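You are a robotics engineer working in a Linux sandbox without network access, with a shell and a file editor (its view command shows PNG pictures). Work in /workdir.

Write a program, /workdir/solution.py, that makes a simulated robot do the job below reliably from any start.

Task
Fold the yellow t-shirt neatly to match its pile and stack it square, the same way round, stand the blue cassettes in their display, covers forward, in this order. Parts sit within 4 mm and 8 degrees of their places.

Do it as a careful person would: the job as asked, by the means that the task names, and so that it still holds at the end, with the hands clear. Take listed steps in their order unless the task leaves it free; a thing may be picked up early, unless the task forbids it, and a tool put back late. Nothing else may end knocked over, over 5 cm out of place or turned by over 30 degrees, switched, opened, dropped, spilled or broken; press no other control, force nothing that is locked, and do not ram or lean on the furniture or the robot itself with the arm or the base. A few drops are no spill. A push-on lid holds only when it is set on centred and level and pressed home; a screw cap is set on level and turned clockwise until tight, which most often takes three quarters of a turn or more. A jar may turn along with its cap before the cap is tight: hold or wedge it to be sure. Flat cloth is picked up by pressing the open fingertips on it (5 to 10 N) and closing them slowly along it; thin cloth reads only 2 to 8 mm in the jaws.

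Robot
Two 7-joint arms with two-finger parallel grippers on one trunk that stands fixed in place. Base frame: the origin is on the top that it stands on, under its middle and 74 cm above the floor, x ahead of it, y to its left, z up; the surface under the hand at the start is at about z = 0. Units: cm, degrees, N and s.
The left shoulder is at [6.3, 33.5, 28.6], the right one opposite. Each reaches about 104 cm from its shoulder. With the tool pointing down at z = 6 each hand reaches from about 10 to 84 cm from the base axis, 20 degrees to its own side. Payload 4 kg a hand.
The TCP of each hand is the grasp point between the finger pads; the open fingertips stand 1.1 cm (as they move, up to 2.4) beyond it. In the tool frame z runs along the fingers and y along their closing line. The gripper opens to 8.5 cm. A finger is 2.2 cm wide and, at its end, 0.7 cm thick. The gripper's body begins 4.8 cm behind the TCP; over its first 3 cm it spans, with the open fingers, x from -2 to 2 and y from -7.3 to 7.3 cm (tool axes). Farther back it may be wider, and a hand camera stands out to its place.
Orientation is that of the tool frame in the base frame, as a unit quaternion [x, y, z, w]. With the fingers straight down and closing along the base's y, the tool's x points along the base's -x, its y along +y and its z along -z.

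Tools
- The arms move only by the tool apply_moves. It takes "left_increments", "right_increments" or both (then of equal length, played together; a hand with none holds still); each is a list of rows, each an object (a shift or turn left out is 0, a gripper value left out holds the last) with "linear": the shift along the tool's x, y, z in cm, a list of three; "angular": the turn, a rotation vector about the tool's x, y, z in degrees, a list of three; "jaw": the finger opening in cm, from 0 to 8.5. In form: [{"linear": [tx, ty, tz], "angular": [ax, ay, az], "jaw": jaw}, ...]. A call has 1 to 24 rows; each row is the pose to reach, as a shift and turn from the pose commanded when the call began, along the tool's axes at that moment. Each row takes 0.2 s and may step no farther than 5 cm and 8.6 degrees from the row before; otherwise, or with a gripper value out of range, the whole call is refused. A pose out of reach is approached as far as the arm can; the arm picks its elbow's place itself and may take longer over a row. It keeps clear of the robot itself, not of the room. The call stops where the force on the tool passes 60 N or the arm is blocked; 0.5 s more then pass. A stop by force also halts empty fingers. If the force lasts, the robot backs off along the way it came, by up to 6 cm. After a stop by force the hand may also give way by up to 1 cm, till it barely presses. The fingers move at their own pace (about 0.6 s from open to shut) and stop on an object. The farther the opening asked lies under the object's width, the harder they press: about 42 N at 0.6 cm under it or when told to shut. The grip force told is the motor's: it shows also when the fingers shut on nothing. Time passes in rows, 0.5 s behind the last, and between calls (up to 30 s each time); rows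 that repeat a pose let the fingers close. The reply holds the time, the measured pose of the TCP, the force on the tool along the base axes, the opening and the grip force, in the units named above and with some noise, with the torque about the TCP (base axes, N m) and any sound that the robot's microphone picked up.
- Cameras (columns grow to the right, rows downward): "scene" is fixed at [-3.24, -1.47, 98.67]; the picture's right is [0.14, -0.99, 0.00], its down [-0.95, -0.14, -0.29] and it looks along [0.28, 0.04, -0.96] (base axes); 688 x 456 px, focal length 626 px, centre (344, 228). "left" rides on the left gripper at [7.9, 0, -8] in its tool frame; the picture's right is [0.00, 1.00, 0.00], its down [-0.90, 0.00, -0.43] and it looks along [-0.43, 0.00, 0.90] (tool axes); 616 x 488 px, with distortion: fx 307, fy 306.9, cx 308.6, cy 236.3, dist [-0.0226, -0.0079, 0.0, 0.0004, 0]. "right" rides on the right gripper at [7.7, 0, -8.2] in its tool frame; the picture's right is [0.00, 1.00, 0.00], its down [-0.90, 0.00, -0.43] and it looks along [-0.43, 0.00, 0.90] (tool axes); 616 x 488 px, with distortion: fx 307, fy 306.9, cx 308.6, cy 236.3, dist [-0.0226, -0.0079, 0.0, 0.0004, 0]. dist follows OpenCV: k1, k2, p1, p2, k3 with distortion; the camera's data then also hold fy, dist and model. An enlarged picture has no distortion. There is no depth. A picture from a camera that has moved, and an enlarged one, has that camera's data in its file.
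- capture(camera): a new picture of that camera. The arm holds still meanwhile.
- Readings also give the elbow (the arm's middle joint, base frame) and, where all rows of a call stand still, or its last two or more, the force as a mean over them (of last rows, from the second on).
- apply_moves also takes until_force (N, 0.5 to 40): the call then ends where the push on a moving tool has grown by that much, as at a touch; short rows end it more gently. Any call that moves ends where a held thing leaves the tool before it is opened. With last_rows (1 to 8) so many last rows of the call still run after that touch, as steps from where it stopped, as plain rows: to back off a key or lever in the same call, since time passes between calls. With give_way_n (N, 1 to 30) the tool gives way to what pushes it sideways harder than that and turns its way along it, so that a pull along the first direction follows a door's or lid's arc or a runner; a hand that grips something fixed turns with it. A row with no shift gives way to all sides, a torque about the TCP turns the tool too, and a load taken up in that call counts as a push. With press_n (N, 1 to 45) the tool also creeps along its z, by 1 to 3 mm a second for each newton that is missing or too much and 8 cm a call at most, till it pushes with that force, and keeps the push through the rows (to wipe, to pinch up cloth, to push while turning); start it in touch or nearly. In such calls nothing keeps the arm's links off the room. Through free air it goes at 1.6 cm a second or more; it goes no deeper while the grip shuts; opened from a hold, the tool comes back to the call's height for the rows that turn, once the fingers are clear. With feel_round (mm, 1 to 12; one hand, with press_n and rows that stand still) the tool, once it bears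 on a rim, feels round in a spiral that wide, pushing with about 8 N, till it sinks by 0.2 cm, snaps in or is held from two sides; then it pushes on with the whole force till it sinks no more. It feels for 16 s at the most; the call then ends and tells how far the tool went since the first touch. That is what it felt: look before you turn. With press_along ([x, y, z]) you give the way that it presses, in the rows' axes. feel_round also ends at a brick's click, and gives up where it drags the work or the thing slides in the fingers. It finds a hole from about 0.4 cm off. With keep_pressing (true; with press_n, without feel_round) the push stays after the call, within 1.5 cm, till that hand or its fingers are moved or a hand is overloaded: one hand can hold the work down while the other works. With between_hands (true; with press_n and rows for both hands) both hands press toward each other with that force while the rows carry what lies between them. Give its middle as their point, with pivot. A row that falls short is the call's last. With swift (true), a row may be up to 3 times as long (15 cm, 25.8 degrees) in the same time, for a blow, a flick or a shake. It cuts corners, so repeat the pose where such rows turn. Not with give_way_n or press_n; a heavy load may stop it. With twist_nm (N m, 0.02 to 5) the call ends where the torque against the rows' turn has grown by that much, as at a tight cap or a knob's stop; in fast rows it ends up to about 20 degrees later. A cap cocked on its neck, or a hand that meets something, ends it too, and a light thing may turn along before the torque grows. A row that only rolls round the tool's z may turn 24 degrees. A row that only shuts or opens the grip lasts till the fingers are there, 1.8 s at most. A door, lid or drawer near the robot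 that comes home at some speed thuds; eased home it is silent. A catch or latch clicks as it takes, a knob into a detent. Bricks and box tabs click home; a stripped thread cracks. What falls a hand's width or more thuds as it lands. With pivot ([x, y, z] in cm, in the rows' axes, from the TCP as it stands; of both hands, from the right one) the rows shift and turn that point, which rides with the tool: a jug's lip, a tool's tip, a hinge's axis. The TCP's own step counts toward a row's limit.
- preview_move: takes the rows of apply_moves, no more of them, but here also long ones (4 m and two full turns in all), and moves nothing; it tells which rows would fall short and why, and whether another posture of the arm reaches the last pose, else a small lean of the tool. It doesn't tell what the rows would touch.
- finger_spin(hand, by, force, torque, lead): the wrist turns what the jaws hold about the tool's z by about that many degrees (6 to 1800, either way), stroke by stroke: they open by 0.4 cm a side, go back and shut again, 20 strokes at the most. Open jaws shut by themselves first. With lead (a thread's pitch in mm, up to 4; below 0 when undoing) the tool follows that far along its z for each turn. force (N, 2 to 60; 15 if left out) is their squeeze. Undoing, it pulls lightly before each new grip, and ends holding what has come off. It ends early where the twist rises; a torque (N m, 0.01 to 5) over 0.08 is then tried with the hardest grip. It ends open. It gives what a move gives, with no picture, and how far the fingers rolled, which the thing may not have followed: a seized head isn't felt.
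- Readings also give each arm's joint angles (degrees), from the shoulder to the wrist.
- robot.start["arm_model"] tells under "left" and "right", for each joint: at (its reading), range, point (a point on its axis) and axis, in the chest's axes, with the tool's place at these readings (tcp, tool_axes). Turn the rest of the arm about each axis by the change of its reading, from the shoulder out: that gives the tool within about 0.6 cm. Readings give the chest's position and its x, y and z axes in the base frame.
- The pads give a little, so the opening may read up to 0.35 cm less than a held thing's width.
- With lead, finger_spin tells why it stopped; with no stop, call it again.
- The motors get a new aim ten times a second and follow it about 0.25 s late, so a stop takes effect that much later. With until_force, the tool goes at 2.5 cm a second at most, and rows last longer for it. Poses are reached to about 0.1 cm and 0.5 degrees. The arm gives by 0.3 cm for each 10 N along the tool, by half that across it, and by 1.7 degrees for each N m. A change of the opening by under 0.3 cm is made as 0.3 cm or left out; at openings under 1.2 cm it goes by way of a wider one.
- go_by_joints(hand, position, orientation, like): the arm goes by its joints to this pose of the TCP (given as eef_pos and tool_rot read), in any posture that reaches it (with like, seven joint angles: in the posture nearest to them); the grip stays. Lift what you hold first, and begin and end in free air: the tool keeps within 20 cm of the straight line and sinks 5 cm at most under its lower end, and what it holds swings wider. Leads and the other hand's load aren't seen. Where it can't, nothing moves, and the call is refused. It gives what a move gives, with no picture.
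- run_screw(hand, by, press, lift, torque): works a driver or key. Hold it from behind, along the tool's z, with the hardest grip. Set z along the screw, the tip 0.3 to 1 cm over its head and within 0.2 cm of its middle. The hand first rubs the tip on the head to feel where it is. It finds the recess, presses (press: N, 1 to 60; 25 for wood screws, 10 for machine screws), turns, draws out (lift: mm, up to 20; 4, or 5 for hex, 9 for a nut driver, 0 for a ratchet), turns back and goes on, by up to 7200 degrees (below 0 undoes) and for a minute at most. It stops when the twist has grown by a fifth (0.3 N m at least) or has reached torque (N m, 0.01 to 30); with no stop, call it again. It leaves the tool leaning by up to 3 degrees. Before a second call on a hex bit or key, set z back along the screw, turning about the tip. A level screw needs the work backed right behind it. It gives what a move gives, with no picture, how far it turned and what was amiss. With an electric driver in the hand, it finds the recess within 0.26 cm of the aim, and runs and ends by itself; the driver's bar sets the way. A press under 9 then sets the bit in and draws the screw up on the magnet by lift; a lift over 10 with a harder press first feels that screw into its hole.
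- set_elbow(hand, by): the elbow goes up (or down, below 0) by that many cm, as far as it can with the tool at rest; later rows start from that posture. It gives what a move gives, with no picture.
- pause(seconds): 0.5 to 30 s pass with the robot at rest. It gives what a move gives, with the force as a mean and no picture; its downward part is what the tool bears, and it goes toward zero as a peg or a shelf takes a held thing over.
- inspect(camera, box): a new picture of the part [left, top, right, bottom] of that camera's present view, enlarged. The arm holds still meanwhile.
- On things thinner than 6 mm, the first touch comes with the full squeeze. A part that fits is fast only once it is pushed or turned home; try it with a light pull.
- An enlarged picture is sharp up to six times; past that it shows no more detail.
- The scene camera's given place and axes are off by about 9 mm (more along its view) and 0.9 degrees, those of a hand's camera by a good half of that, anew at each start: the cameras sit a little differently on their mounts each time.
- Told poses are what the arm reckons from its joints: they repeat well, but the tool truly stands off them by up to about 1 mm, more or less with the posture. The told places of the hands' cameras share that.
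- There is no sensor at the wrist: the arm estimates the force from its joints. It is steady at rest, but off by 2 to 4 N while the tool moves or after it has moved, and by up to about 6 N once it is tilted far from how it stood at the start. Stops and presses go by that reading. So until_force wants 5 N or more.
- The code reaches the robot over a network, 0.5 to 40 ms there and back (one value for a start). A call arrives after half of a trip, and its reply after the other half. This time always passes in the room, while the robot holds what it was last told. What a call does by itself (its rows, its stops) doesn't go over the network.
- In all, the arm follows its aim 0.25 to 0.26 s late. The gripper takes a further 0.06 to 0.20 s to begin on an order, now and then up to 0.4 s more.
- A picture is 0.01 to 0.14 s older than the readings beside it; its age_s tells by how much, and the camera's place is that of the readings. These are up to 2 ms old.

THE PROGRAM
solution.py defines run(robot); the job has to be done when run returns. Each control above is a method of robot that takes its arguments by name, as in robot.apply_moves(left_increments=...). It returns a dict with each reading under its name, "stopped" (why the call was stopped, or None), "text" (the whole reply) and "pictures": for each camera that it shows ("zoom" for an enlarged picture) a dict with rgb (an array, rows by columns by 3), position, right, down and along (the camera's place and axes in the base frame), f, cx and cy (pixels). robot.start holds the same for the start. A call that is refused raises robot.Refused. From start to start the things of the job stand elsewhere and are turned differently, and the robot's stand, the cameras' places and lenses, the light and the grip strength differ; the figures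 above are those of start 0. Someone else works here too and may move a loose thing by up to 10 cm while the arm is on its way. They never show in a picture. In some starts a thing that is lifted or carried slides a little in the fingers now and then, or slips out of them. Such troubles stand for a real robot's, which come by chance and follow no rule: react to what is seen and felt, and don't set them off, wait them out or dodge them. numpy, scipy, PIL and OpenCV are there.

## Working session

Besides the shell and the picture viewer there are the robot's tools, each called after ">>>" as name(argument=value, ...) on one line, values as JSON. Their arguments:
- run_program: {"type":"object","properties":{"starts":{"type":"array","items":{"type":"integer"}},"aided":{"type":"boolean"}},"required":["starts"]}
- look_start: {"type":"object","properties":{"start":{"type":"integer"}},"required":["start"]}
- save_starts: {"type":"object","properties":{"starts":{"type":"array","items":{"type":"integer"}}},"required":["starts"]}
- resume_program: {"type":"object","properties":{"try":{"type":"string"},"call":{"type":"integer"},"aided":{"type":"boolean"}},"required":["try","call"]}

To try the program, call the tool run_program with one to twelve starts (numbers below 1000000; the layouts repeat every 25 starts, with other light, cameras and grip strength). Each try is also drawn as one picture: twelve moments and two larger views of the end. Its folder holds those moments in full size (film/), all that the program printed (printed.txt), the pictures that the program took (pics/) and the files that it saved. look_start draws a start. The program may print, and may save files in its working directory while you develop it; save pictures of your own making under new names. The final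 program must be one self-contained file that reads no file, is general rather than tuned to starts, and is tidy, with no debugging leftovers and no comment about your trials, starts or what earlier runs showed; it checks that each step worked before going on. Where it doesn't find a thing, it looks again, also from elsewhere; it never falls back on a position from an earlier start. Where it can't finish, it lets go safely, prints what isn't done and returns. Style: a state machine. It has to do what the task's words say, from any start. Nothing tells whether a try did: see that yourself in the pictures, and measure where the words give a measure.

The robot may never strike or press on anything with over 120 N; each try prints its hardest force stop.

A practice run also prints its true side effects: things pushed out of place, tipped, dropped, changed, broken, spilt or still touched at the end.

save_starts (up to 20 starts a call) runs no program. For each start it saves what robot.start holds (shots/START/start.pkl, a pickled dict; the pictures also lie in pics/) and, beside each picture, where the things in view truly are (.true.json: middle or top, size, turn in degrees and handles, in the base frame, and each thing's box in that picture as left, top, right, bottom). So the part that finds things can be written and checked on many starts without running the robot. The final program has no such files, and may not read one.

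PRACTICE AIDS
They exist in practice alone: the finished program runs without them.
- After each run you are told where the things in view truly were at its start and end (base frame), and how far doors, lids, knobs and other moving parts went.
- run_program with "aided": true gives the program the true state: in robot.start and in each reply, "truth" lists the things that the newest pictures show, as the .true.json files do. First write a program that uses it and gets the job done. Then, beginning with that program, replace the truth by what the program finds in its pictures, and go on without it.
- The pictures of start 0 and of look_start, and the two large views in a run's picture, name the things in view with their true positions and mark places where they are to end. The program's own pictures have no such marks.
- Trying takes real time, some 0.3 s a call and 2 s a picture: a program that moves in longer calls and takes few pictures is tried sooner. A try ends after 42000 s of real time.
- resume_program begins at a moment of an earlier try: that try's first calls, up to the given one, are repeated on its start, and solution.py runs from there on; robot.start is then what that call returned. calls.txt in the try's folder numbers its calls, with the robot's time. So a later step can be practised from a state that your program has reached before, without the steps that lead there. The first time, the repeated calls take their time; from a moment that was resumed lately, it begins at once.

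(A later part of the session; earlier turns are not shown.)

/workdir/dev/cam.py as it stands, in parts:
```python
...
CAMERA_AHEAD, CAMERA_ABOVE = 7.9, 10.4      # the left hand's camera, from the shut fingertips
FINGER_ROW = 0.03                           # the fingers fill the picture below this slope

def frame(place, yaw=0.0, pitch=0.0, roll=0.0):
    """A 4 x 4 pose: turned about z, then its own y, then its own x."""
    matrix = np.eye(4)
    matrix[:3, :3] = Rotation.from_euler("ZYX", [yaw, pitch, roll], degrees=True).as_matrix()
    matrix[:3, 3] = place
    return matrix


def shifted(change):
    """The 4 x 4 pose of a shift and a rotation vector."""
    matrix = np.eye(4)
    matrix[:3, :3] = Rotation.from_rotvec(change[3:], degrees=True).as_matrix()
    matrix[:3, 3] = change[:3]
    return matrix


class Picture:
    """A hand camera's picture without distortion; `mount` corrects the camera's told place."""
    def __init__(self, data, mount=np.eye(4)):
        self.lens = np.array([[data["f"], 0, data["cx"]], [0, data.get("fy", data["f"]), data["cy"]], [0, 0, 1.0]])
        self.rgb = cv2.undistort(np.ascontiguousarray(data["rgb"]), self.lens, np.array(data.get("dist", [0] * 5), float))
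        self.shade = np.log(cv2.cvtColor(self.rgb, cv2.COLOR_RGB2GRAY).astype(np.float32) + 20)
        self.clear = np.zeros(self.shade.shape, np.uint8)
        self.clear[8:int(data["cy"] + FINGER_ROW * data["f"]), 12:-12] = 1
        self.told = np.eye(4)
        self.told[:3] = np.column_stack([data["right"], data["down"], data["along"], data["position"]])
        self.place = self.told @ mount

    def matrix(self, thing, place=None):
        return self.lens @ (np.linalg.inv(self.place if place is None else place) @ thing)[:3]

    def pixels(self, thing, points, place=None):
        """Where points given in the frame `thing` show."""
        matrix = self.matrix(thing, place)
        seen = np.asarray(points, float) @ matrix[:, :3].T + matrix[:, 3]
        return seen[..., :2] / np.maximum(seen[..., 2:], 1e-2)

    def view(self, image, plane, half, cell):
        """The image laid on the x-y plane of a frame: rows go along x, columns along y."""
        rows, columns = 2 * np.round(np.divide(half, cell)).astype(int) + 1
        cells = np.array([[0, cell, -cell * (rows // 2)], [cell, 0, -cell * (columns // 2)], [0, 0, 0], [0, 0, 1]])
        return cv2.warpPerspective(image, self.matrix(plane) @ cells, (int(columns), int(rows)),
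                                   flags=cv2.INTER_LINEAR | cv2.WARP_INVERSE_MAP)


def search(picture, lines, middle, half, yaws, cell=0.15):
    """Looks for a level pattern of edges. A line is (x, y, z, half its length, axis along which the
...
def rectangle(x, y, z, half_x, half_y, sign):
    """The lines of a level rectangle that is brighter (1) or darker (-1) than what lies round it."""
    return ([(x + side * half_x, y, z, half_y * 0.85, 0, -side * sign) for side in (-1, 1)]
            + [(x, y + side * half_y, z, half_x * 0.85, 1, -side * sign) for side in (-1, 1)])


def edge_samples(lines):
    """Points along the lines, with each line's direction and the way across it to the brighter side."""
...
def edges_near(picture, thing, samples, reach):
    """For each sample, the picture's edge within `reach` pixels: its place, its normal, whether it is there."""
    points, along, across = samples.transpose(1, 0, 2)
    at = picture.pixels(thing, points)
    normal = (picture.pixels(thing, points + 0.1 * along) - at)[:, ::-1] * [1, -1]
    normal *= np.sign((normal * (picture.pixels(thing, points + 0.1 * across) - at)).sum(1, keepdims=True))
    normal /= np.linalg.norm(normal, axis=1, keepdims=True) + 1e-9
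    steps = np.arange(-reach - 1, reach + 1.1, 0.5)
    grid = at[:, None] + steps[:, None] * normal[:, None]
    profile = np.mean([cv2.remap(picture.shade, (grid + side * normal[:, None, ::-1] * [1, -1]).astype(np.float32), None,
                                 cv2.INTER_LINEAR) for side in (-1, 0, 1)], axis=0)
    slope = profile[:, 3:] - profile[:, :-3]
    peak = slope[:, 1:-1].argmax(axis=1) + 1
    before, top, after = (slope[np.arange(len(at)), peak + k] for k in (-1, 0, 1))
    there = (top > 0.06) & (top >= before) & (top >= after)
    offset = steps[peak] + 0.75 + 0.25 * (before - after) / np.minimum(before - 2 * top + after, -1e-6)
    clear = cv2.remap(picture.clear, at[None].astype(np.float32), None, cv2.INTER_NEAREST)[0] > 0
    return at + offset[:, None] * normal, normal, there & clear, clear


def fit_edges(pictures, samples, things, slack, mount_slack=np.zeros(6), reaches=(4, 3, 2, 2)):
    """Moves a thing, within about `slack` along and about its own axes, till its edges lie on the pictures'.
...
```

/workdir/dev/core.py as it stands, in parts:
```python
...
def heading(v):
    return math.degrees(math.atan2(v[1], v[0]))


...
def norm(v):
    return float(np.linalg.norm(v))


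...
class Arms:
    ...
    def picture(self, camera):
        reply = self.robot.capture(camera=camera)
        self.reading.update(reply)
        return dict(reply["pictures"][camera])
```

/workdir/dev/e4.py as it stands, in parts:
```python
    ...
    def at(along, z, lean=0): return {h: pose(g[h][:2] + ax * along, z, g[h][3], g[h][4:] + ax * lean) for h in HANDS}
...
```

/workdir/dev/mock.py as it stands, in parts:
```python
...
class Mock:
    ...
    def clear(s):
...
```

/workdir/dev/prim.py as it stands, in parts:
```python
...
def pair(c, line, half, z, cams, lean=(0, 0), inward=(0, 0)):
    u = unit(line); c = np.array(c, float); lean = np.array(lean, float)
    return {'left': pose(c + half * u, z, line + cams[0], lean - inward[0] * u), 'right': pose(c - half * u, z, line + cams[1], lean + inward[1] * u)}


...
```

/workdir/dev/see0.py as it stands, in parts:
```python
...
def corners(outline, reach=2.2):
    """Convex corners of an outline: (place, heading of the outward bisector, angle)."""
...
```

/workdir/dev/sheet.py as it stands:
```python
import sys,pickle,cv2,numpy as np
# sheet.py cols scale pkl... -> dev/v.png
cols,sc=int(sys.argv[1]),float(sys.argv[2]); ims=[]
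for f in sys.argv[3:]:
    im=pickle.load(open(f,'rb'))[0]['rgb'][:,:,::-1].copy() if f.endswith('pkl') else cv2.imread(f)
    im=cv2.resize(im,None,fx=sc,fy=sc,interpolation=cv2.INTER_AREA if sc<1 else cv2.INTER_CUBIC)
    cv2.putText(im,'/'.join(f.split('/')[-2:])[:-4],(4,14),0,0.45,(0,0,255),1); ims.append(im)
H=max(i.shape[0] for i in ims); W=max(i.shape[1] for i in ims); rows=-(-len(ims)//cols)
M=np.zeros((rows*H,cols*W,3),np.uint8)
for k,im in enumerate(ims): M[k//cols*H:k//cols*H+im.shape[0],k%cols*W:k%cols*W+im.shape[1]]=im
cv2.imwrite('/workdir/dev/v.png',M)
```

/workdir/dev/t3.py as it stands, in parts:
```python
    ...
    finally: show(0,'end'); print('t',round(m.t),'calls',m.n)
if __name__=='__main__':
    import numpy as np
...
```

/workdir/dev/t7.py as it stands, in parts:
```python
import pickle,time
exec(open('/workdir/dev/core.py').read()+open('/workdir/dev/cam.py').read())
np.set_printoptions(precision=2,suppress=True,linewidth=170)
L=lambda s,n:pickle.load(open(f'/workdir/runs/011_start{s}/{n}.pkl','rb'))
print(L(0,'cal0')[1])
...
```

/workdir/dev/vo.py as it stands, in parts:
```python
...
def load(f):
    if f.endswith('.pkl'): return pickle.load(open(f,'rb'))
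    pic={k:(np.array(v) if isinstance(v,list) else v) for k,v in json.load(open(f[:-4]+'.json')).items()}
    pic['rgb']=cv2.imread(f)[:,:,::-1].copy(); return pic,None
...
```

```bash
cd /workdir/dev; python3 - <<'E'
s=open('cam.py').read()
s=s.replace('''        self.place = self.told @ mount

''','''        self.place = self.told @ mount
        red, green, blue = cv2.split(np.log(cv2.GaussianBlur(self.rgb, (0, 0), 0.8).astype(np.float32) + 8))
        table = (green - red > 0.03) & (green - blue > 0.03) & (green > 4.2)
        self.red, self.warm = red - green, green - blue
        if table.mean() > 0.01:
            self.red += TABLE_TINT[0] - np.median(self.red[table])
            self.warm += TABLE_TINT[1] - np.median(self.warm[table])

    def covered(self, thing, corners):
        """The mask of the convex body with these corners."""
        hull = cv2.convexHull(np.clip(self.pixels(thing, corners), -3000, 3000).round().astype(np.int32))
        return cv2.fillConvexPoly(np.zeros_like(self.clear), hull, 1)

''')
s=s.replace('''FINGER_ROW = 0.03 ''','''TABLE_TINT = (-0.2, 0.08)                   # log red / green and log green / blue under white light
FINGER_ROW = 0.03 ''')
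open('cam.py','w').write(s)
E
cat > tape.py <<'E'


# ---------------------------------------------------------------- the stand and the cassettes
# The stand's frame lies on the table under its middle, with x toward its front. A cassette's frame
# lies in its middle, with y toward its cover and z toward its spine.

BOARD_TOP = 0.9
POCKETS = [(6.3 - 4.2 * k, 3.1 + 1.6 * k) for k in range(4)]        # x of the middle, z of the rim
POCKET_HALF, POCKET_DEPTH = (1.0, 5.6), 1.6
STAND_LINES = [line for x, z in POCKETS for line in rectangle(x, 0, z, *POCKET_HALF, -1)]
STAND_CORNERS = [(x + dx, y, top) for x, z in POCKETS for dx in (-2.1, 2.1) for y in (-6.4, 6.4) for top in (BOARD_TOP, z)]
CASSETTE_HALF = np.array([5.45, 0.85, 3.5])
LABEL_HALF = (5.12, 0.67)


def brown(picture):
    mask = (abs(picture.red - 0.22) < 0.12) & (abs(picture.warm - 0.1) < 0.15) & (picture.shade > 3.7)
    return cv2.morphologyEx(mask.astype(np.uint8), cv2.MORPH_OPEN, np.ones((3, 3), np.uint8)) & picture.clear


def find_stand(picture):
    """The stand's rough pose in one picture, or None."""
    mask = brown(picture)
    count, parts, sizes, _ = cv2.connectedComponentsWithStats(cv2.dilate(mask, np.ones((9, 9), np.uint8)))
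    if count < 2:
        return None
    mask &= parts == 1 + sizes[1:, cv2.CC_STAT_AREA].argmax()
    middle = picture.on_level(np.argwhere(mask).mean(axis=0)[::-1], 5.0)
    guesses = [(score, frame([*xy, 0], yaw)) for score, xy, yaw in search(picture, STAND_LINES, middle, (6, 6), range(-40, 41, 4))]
    rated = [(score - 1.5 * (mask > picture.covered(stand, STAND_CORNERS)).sum() / mask.sum(), stand) for score, stand in guesses]
    score, stand = max(rated, key=lambda pair: pair[0])
    return stand, score, sorted(r[0] for r in rated)[-2]
E
python3 - <<'E'
s=open('/workdir/dev/cam.py').read()
s=s.replace('''    def view(self, image''','''    def on_level(self, pixel, z):
        """The x and y at which a pixel's ray comes to the height z."""
        ray = self.place[:3, :3] @ np.linalg.solve(self.lens, [*pixel, 1])
        return (self.place[:3, 3] + ray * (z - self.place[2, 3]) / ray[2])[:2]

    def view(self, image''')
open('/workdir/dev/cam.py','w').write(s)
E
cat > t6.py <<'E'
import pickle,time
exec(open('/workdir/dev/core.py').read()+open('/workdir/dev/cam.py').read()+open('/workdir/dev/tape.py').read())
np.set_printoptions(precision=2,suppress=True,linewidth=150)
L=lambda s,n:pickle.load(open(f'/workdir/runs/011_start{s}/{n}.pkl','rb'))
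if __name__=='__main__':
  MM={}
  for s in range(12):
    names=['cal0','cal1','cal2','cal3','stand']
    P=[Picture(L(s,n)[0]) for n in names]
    for p in P: p.clear[8:400,12:-12]=1
    st=[t for t in L(s,'stand')[1] if 'stand' in t['name']][0]
    t=time.time(); R=[find_stand(p) for p in P]; G=[r[0] for r in R]
    t1=time.time()-t; S=edge_samples(STAND_LINES)
    G=[fit_edges([p],S,[g],[1,1,1,1,1,2])[0] for p,g in zip(P,G)]
    G0=G[0].copy(); lev=frame([*G0[:2,3],0],heading(G0[:2,0]))
    th,m,met=fit_edges(P[:1]+P,S,[lev]+G,[2,2,0,0,0,3],[1,1,1,1,1,1])
    mv=np.r_[m[:3,3],Rotation.from_matrix(m[:3,:3]).as_rotvec(degrees=True)]; MM[s]=m
    print(s,np.array([r[1] for r in R]),np.array([r[1]-r[2] for r in R]),th[:2,3]-st['centre'][:2],'%.2f'%(heading(th[:2,0])-st['yaw']+90),mv,'%.2f'%met,'%.1f %.1f'%(t1,time.time()-t))
  pickle.dump(MM,open('/workdir/dev/mounts2.pkl','wb'))
E
python3 t6.py
```

```text
0 [0.71 0.62 0.61 0.6  0.56] [0.37 0.34 0.25 0.18 0.3 ] [-0.12 -0.15] -0.19 [-0.07  0.21 -1.16 -1.06 -0.33  0.09] 0.75 1.2 1.6
1 [0.69 0.47 0.57 0.52 0.44] [0.39 0.22 0.32 0.25 0.21] [0.   0.07] 0.21 [ 0.17 -0.11  0.76 -0.21  0.23 -0.37] 0.87 1.1 1.3
2 [0.37 0.33 0.28 0.5  0.15] [0.07 0.12 0.04 0.18 0.  ] [ 3.69 -1.03] 11.14 [  0.42  -0.66   0.     2.73  -0.33 -11.11] 0.40 1.1 1.4
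3 [0.71 0.69 0.7  0.68 0.71] [0.4  0.41 0.37 0.36 0.42] [-0.14  0.06] -0.54 [ 0.77 -0.17 -0.6   0.16 -0.28  0.62] 0.77 1.1 1.3
4 [0.73 0.63 0.71 0.63 0.55] [0.4  0.31 0.38 0.24 0.3 ] [-0.11 -0.12] -0.22 [-0.25 -0.08 -0.97 -0.6  -0.06 -0.06] 0.83 1.0 1.2
5 [0.79 0.75 0.76 0.72 0.76] [0.46 0.49 0.45 0.38 0.52] [-0.06  0.06] -0.02 [ 0.11 -0.12 -0.54 -0.37  0.19 -0.13] 0.82 0.9 1.1
6 [0.81 0.8  0.81 0.73 0.81] [0.46 0.55 0.52 0.39 0.53] [-0.09 -0.13] 0.19 [ 0.2   0.08 -0.59 -0.72 -0.12 -0.48] 0.82 0.9 1.1
7 [0.73 0.59 0.67 0.69 0.55] [0.4  0.32 0.31 0.37 0.33] [-0.11 -0.04] -0.12 [ 0.28 -0.21 -1.    0.06  0.47 -0.03] 0.80 0.9 1.1
8 [0.78 0.48 0.62 0.54 0.53] [0.43 0.23 0.29 0.16 0.28] [-0.15 -0.01] -0.07 [-0.17  0.45  0.66 -0.35 -0.05 -0.06] 0.89 1.0 1.2
9 [0.66 0.41 0.44 0.43 0.4 ] [0.32 0.11 0.13 0.08 0.17] [ 0.04 -0.05] 0.05 [-0.24 -0.48  0.8  -0.21  0.03  0.73] 0.82 0.8 1.0
10 [0.61 0.33 0.53 0.67 0.44] [0.33 0.08 0.26 0.35 0.25] [-0.04  0.02] -0.03 [ 0.01  0.98  0.71  0.05 -0.45  0.3 ] 0.86 0.9 1.1
11 [0.7  0.6  0.71 0.67 0.62] [0.37 0.34 0.43 0.38 0.43] [-0.01 -0.  ] 0.35 [-0.41  0.13 -0.87 -0.54  0.2   0.57] 0.83 0.8 1.0
```

```bash
cd /workdir/dev; python3 sheet.py 3 0.8 ../runs/011_start2/{cal0,cal1,stand}.pkl ../runs/011_start9/{cal1,stand,over1}.pkl
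```

```text
(no output)
```

View /workdir/dev/v.png

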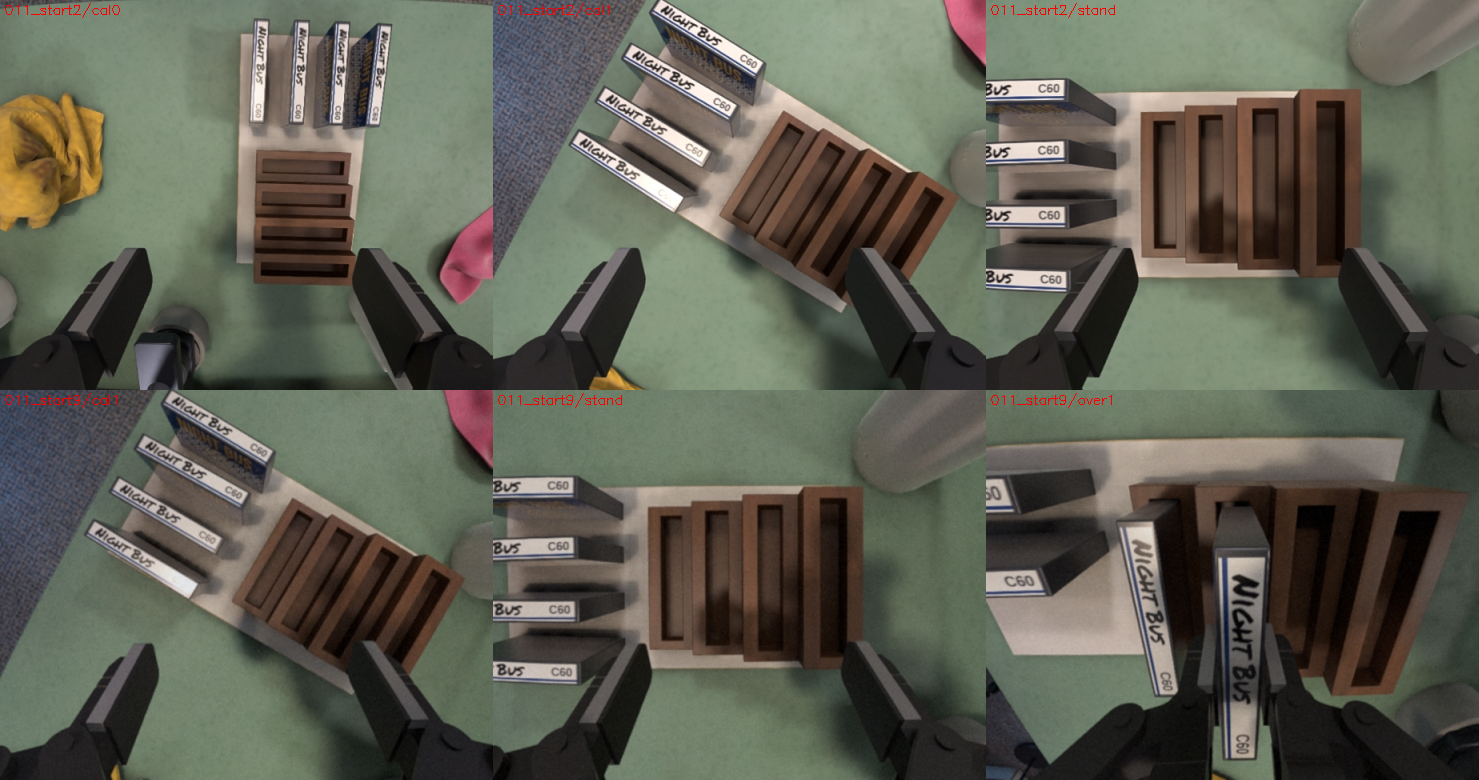

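```bash
cd /workdir/dev; python3 - <<'E'
import pickle,numpy as np
np.set_printoptions(precision=2,suppress=True,linewidth=150)
M=pickle.load(open('mounts.pkl','rb'))
for s in range(12):
    p=pickle.load(open(f'../runs/011_start{s}/stand.pkl','rb'))[0]
    print(s,M[s],p['f'],p['cx'],p['cy'],np.round(p['dist'],3),p['position'],p['along'])
E
```

```text
0 [-0.25  0.75 -0.55  0.14 -0.22 -0.13] 307.0 308.6 236.3 [-0.02 -0.01  0.    0.    0.  ] [ 24.77 -18.53  26.18] [-0.  0. -1.]
1 [ 0.15 -0.05  0.94  0.    0.27 -0.36] 307.0 308.6 236.3 [-0.02 -0.01  0.    0.    0.  ] [ 23.34 -19.35  26.06] [-0.    0.01 -1.  ]
2 [-0.15 -0.1   1.51 -0.07 -0.25 -0.01] 307.0 308.6 236.3 [-0.02 -0.01  0.    0.    0.  ] [ 22.16 -18.71  25.95] [-0.    0.01 -1.  ]
3 [ 0.56 -0.27 -0.1   0.12  0.02  0.29] 307.0 308.6 236.3 [-0.02 -0.01  0.    0.    0.  ] [ 22.19 -21.18  26.13] [-0.    0.01 -1.  ]
4 [-0.24  0.05 -0.36 -0.18 -0.15  0.22] 307.0 308.6 236.3 [-0.02 -0.01  0.    0.    0.  ] [ 23.98 -20.78  25.96] [-0.    0.01 -1.  ]
5 [ 0.01 -0.12 -0.31 -0.29  0.37 -0.37] 307.0 308.6 236.3 [-0.02 -0.01  0.    0.    0.  ] [ 22.53 -19.8   26.19] [-0.    0.01 -1.  ]
6 [ 0.29  0.28 -0.41 -0.31 -0.37 -0.29] 307.0 308.6 236.3 [-0.02 -0.01  0.    0.    0.  ] [ 23.91 -18.79  26.05] [-0.    0.01 -1.  ]
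7 [ 0.28 -0.16 -0.7   0.21  0.48 -0.21] 307.0 308.6 236.3 [-0.02 -0.01  0.    0.    0.  ] [ 22.32 -19.76  26.04] [-0.    0.01 -1.  ]
8 [-0.19  0.52  0.98 -0.11 -0.02 -0.13] 307.0 308.6 236.3 [-0.02 -0.01  0.    0.    0.  ] [ 20.32 -18.61  26.11] [-0.  0. -1.]
9 [-0.28 -0.5   0.78 -0.26  0.1   0.55] 307.0 308.6 236.3 [-0.02 -0.01  0.    0.    0.  ] [ 21.98 -19.94  25.91] [ 0.    0.01 -1.  ]
10 [ 0.11  0.97  1.    0.17 -0.65  0.13] 307.0 308.6 236.3 [-0.02 -0.01  0.    0.    0.  ] [ 23.37 -19.69  25.97] [ 0.    0.01 -1.  ]
11 [-0.45  0.19 -0.53 -0.33  0.27  0.53] 307.0 308.6 236.3 [-0.02 -0.01  0.    0.    0.  ] [ 24.76 -20.44  26.09] [-0.01  0.01 -1.  ]
```

```bash
cd /workdir/dev; cat > t8.py <<'E'
import pickle,time
exec(open('/workdir/dev/core.py').read()+open('/workdir/dev/cam.py').read()+open('/workdir/dev/tape.py').read())
np.set_printoptions(precision=2,suppress=True,linewidth=190)
L=lambda s,n:pickle.load(open(f'/workdir/runs/011_start{s}/{n}.pkl','rb'))
M=pickle.load(open('mounts.pkl','rb'))
out=[];MM={}
for s in range(12):
    names=['cal0','cal1','cal2','cal3','stand','pick0','above0']
    P=[Picture(L(s,n)[0]) for n in names]
    for p in P[:5]: p.clear[8:400,12:-12]=1
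    tr=L(s,'cal0')[1]; st=[t for t in tr if 'stand' in t['name']][0]; cs=[t for t in L(s,'pick0')[1] if 'album' in t['name']]
    x0=np.r_[M[s],1,*st['centre'][:2],st['yaw']-90, 3.1,1.6,1.0,5.6,4.2, 5.12,0.67,7.9, np.ravel([[*c['centre'][:2],c['yaw']-180] for c in cs])]
    def model(x):
        z0,dz,hx,hy,pt,lx,ly,lz=x[10:18]
        T=[(frame([x[7],x[8],0],x[9]),[l for k in range(4) for l in rectangle(pt*(1.5-k),0,z0+dz*k,hx,hy,-1)])]
        for c in x[18:].reshape(-1,3): T.append((frame([c[0],c[1],0],c[2]),rectangle(0,0,lz,lx,ly,1)))
        return T
    N=[[5+int(2*l[3]) for l in ls] for _,ls in model(x0)]
    def samp(ls,ns):
        o=[]
        for (x,y,z,length,axis,sign),n in zip(ls,ns):
            al,ac=np.eye(3)[1-axis],sign*np.eye(3)[axis]; o+=[([x,y,z]+q*al,al,ac) for q in np.linspace(-length,length,n)]
        return np.array(o)
    K=P[0].lens.copy()
    def setp(x):
        for p in P: p.place=p.told@shifted(x[:6]); p.lens=K.copy(); p.lens[0,0]*=x[6]; p.lens[1,1]*=x[6]
    x=x0.copy()
    for reach in (4,3,2,2):
        setp(x); E=[[edges_near(p,T,samp(ls,n),reach) for p in P] for (T,ls),n in zip(model(x),N)]
        def res(x):
            setp(x); r=[]
            for (T,ls),n,e in zip(model(x),N,E):
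                S=samp(ls,n)
                r+=[((p.pixels(T,S[th,0])-at[th])*no[th]).sum(1) for p,(at,no,th,_) in zip(P,e)]
            return np.concatenate(r+[0.3*(x-x0)])
        x=least_squares(res,x,loss='cauchy',f_scale=0.5,x_scale=np.r_[np.ones(6),.01,np.ones(len(x)-7)],max_nfev=12).x
    r=res(x); d=x-x0; MM[s]=x[:6]
    print(s,x[:6],'f %.3f'%x[6],d[7:10],x[10:18],d[18:].reshape(-1,3).mean(0),'med %.2f'%np.median(abs(r)),flush=True); out.append(x[:18])
print(np.mean(out,0)[6:].round(3).tolist(),np.std(out,0)[6:])
pickle.dump(MM,open('mounts3.pkl','wb'))
E
time python3 t8.py
```

```text
0 [-0.22  0.83 -0.47  0.21 -0.31  0.02] f 0.998 [ 0.03 -0.03 -0.39] [2.65 1.6  0.96 5.55 4.19 5.14 0.72 7.55] [-0.08  0.06 -0.4 ] med 0.21
1 [ 0.14 -0.03  0.9   0.    0.28 -0.31] f 1.001 [0.02 0.08 0.08] [2.99 1.61 0.97 5.57 4.19 5.15 0.71 7.91] [-0.02  0.04  0.07] med 0.19
2 [-0.13 -0.08  1.57 -0.03 -0.3   0.14] f 0.994 [-0.05  0.04  0.17] [3.13 1.61 0.97 5.57 4.19 5.16 0.72 7.95] [-0.03  0.02  0.27] med 0.23
3 [ 0.6  -0.26  0.19  0.19 -0.05  0.38] f 0.987 [-0.06 -0.02 -0.31] [2.67 1.61 0.97 5.57 4.2  5.18 0.72 7.5 ] [ 0.03  0.04 -0.35] med 0.23
4 [-0.34  0.05 -0.56 -0.23  0.07  0.06] f 1.000 [-0.06 -0.11 -0.31] [2.8  1.61 0.96 5.57 4.19 5.16 0.72 7.66] [-0.09 -0.03 -0.4 ] med 0.26
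5 [-0.01 -0.08 -0.31 -0.25  0.39 -0.31] f 0.997 [-0.    0.05  0.1 ] [3.06 1.62 0.96 5.55 4.18 5.17 0.73 7.9 ] [-0.04  0.    0.12] med 0.21
6 [ 0.21  0.17 -0.35 -0.54 -0.16 -0.4 ] f 0.992 [-0.07 -0.11  0.05] [3.15 1.6  0.96 5.57 4.2  5.19 0.73 8.02] [-0.   -0.    0.03] med 0.24
7 [ 0.29 -0.15 -0.78  0.24  0.46 -0.1 ] f 0.998 [-0.09 -0.05 -0.12] [2.95 1.62 0.96 5.58 4.21 5.19 0.74 7.82] [ 0.   -0.03 -0.  ] med 0.19
8 [-0.2   0.5   0.81 -0.21  0.01 -0.07] f 0.998 [-0.13 -0.01 -0.11] [3.04 1.62 0.97 5.57 4.2  5.17 0.72 7.88] [-0.09 -0.02 -0.04] med 0.18
9 [-0.3  -0.48  0.81 -0.24  0.13  0.59] f 0.997 [ 0.07 -0.05  0.14] [3.23 1.62 0.96 5.57 4.2  5.18 0.73 8.13] [0.05 0.01 0.18] med 0.22
10 [ 0.04  0.96  0.88  0.09 -0.5   0.21] f 0.999 [-0.04 -0.    0.03] [2.9  1.62 0.97 5.6  4.21 5.17 0.72 7.87] [0.03 0.03 0.09] med 0.22
11 [-0.46  0.2  -0.65 -0.37  0.28  0.53] f 0.999 [0.02 0.   0.33] [2.98 1.62 0.95 5.57 4.2  5.17 0.73 7.9 ] [0.01 0.06 0.36] med 0.17
[0.997, 22.896, -19.834, 1.305, 2.962, 1.612, 0.964, 5.571, 4.197, 5.17, 0.724, 7.841] [0.   1.26 0.87 3.49 0.17 0.01 0.01 0.01 0.01 0.01 0.01 0.18]
real	0m21.258s
user	0m39.032s
sys	0m0.224s
```

```bash
cd /workdir/dev; python3 - <<'E'
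s=open('cam.py').read()
s=s.replace('''        self.shade = np.log(cv2.cvtColor(self.rgb, cv2.COLOR_RGB2GRAY).astype(np.float32) + 20)
''','''        self.grey = cv2.cvtColor(self.rgb, cv2.COLOR_RGB2GRAY).astype(np.float32)
        self.shade = np.log(self.grey + 20)
''')
s=s.replace("cv2.remap(picture.shade, (grid","cv2.remap(picture.grey, (grid")
s=s.replace("there = (top > 0.06) &","there = (top > 0.06 * (profile.mean(axis=1) + 20)) &")
open('cam.py','w').write(s)
s=open('t8.py').read()
s=s.replace("[0.3*(x-x0)]","[0.3*(x-x0),[300*(x[6]-1)*10,100*(x[17]-7.9)]]")
open('t8.py','w').write(s)
E
python3 t8.py
```

```text
0 [-0.19  0.82 -0.48  0.22 -0.36  0.02] f 1.000 [ 0.02 -0.04 -0.41] [2.6  1.6  0.97 5.58 4.19 5.12 0.55 7.51] [-0.08 -0.09 -0.37] med 0.20
1 [ 0.15 -0.03  0.91  0.    0.25 -0.31] f 1.000 [0.02 0.08 0.07] [3.01 1.61 0.98 5.59 4.2  5.13 0.7  7.9 ] [-0.01  0.03  0.04] med 0.18
2 [-0.12 -0.07  1.57 -0.01 -0.32  0.14] f 0.995 [-0.05  0.03  0.16] [3.11 1.6  0.98 5.58 4.19 5.14 0.7  7.92] [-0.03  0.02  0.27] med 0.22
3 [ 0.62 -0.26  0.19  0.21 -0.08  0.38] f 0.990 [-0.06 -0.04 -0.32] [2.59 1.6  0.98 5.59 4.2  5.15 0.56 7.44] [ 0.03 -0.12 -0.34] med 0.18
4 [-0.34  0.06 -0.53 -0.21  0.05  0.1 ] f 1.000 [-0.06 -0.11 -0.34] [2.81 1.6  0.97 5.58 4.19 5.14 0.71 7.65] [-0.1  -0.04 -0.44] med 0.25
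5 [-0.01 -0.06 -0.36 -0.2   0.38 -0.29] f 1.000 [-0.    0.05  0.06] [3.08 1.61 0.97 5.57 4.19 5.15 0.71 7.9 ] [-0.04  0.    0.09] med 0.17
6 [ 0.22  0.18 -0.38 -0.51 -0.18 -0.39] f 0.995 [-0.07 -0.11  0.03] [3.14 1.6  0.97 5.59 4.2  5.16 0.71 7.99] [-0.   -0.01  0.02] med 0.22
7 [ 0.29 -0.14 -0.79  0.26  0.47 -0.09] f 1.000 [-0.09 -0.05 -0.12] [2.96 1.62 0.97 5.59 4.21 5.16 0.72 7.81] [-0.   -0.03 -0.03] med 0.17
8 [-0.2   0.53  0.79 -0.16  0.   -0.03] f 1.000 [-0.12 -0.   -0.16] [3.06 1.61 0.98 5.59 4.2  5.15 0.7  7.9 ] [-0.1  -0.02 -0.12] med 0.17
9 [-0.3  -0.47  0.79 -0.21  0.14  0.58] f 1.000 [ 0.07 -0.06  0.13] [3.22 1.61 0.97 5.58 4.2  5.15 0.72 8.11] [0.05 0.02 0.16] med 0.19
10 [ 0.06  0.96  0.89  0.1  -0.53  0.22] f 1.000 [-0.04 -0.01  0.02] [2.89 1.62 0.98 5.61 4.22 5.14 0.71 7.85] [0.02 0.02 0.08] med 0.19
11 [-0.45  0.22 -0.64 -0.32  0.26  0.57] f 1.000 [0.02 0.   0.28] [2.99 1.61 0.97 5.58 4.2  5.15 0.72 7.9 ] [-0.01  0.05  0.28] med 0.15
[0.998, 22.895, -19.838, 1.283, 2.956, 1.608, 0.976, 5.587, 4.199, 5.145, 0.684, 7.822] [0.   1.26 0.87 3.49 0.19 0.01 0.   0.01 0.01 0.01 0.06 0.19]
```

```bash
cd /workdir/dev; cat > t9.py <<'E'
import pickle,time
exec(open('/workdir/dev/core.py').read()+open('/workdir/dev/cam.py').read()+open('/workdir/dev/tape.py').read())
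np.set_printoptions(precision=2,suppress=True,linewidth=190)
L=lambda s,n:pickle.load(open(f'/workdir/runs/011_start{s}/{n}.pkl','rb'))
M=pickle.load(open('mounts3.pkl','rb')); ims=[]
for s in range(12):
    pic,tr=L(s,'grip1'); p=Picture(pic,shifted(M[s])); eye=p.place[:2,3]-[7.9,0]
    c=min([t for t in tr if 'album' in t['name']],key=lambda t:norm(t['centre'][:2]-eye))
    v=p.view(p.rgb,frame([*c['centre'][:2],7.9],c['yaw']-180),(6,1.2),0.02); ims.append(v)
    if s in(1,5,8,9): print(s,np.median(v[60:520].mean(2),0)[10:112:2].round().astype(int).tolist())
cv2.imwrite('v.png',np.hstack(ims)[:,:,::-1])
E
python3 t9.py
```

```text
1 [30, 21, 19, 19, 19, 19, 24, 32, 43, 32, 39, 92, 120, 117, 112, 110, 109, 107, 86, 61, 68, 72, 73, 80, 76, 71, 74, 68, 64, 65, 64, 60, 77, 90, 97, 107, 109, 113, 84, 34, 33, 32, 64, 109, 109, 51, 29, 33, 39, 37, 32]
5 [21, 23, 29, 37, 60, 60, 54, 107, 156, 163, 156, 152, 149, 146, 129, 94, 91, 95, 94, 104, 99, 92, 93, 83, 74, 73, 78, 79, 77, 84, 99, 122, 135, 146, 138, 98, 51, 44, 54, 107, 138, 126, 67, 37, 36, 48, 46, 43, 39, 44, 48]
8 [20, 23, 24, 26, 33, 51, 47, 38, 94, 142, 142, 138, 134, 132, 130, 110, 73, 75, 78, 79, 92, 84, 83, 84, 78, 72, 73, 74, 69, 77, 90, 104, 122, 130, 135, 126, 65, 43, 43, 47, 115, 134, 100, 39, 36, 31, 46, 41, 36, 39, 48]
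9 [18, 18, 18, 20, 30, 32, 28, 62, 93, 98, 95, 94, 92, 88, 86, 66, 61, 57, 51, 56, 64, 58, 59, 55, 52, 52, 52, 55, 54, 56, 60, 68, 77, 85, 90, 85, 54, 29, 27, 29, 64, 86, 80, 47, 24, 23, 30, 27, 24, 30, 34]
```

View /workdir/dev/v.png

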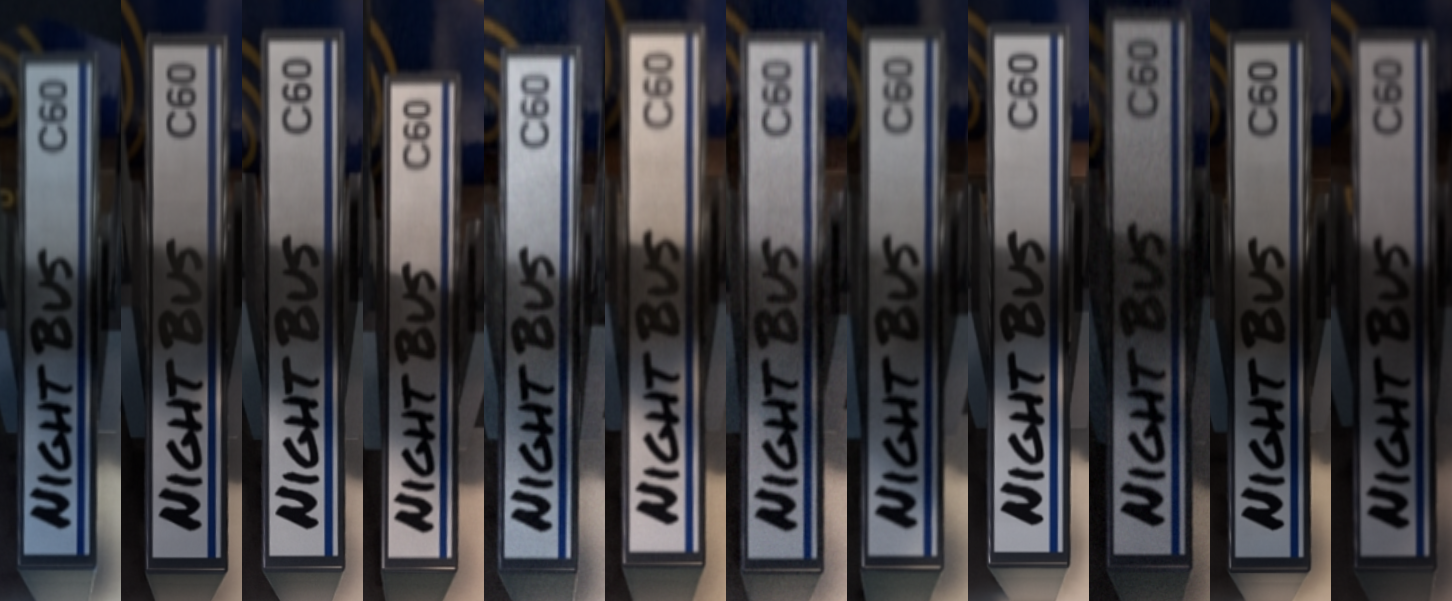

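```bash
cd /workdir/dev; python3 - <<'E'
import pickle,numpy as np
for s in range(12):
    seen={}; msg=[]
    for n in ['cal0','cal1','cal2','cal3','stand']+[f'{w}{k}' for k in range(4) for w in ('pick','above','grip','over')]+['done']:
        try: tr=pickle.load(open(f'../runs/011_start{s}/{n}.pkl','rb'))[1]
        except: continue
        for t in tr:
            if 'album' in t['name']:
                if t['foot_top_z'][0]<1.0:
                    o=seen.setdefault('cass',[])
                    if n.startswith('cal'): o.append(t['centre'])
                    elif min(np.linalg.norm(np.subtract(t['centre'],c)) for c in o)>0.5: msg.append((n,t['centre'],t['yaw'],t['tilt'])); o.append(t['centre'])
                continue
            if t['name'] in seen and np.linalg.norm(np.subtract(t['centre'],seen[t['name']]))>0.3: msg.append((n,t['name'],seen[t['name']],t['centre']))
            seen[t['name']]=t['centre']
    print(s,msg)
E
grep -h -i "someone\|moved" ../runs/*/printed.txt | head
```

```text
0 []
1 []
2 []
3 []
4 []
5 []
6 [('over1', [41.1, -15.2, 4.4], -179.0, 0)]
7 [('over3', [40.5, -27.1, 1.9], -168.0, 106), ('done', 'stepped cassette stand', [22.2, -20.0, 4.4], [20.8, -20.1, 4.4]), ('done', [40.7, -27.5, 1.6], -168.0, 101)]
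8 []
9 []
10 []
11 []
```

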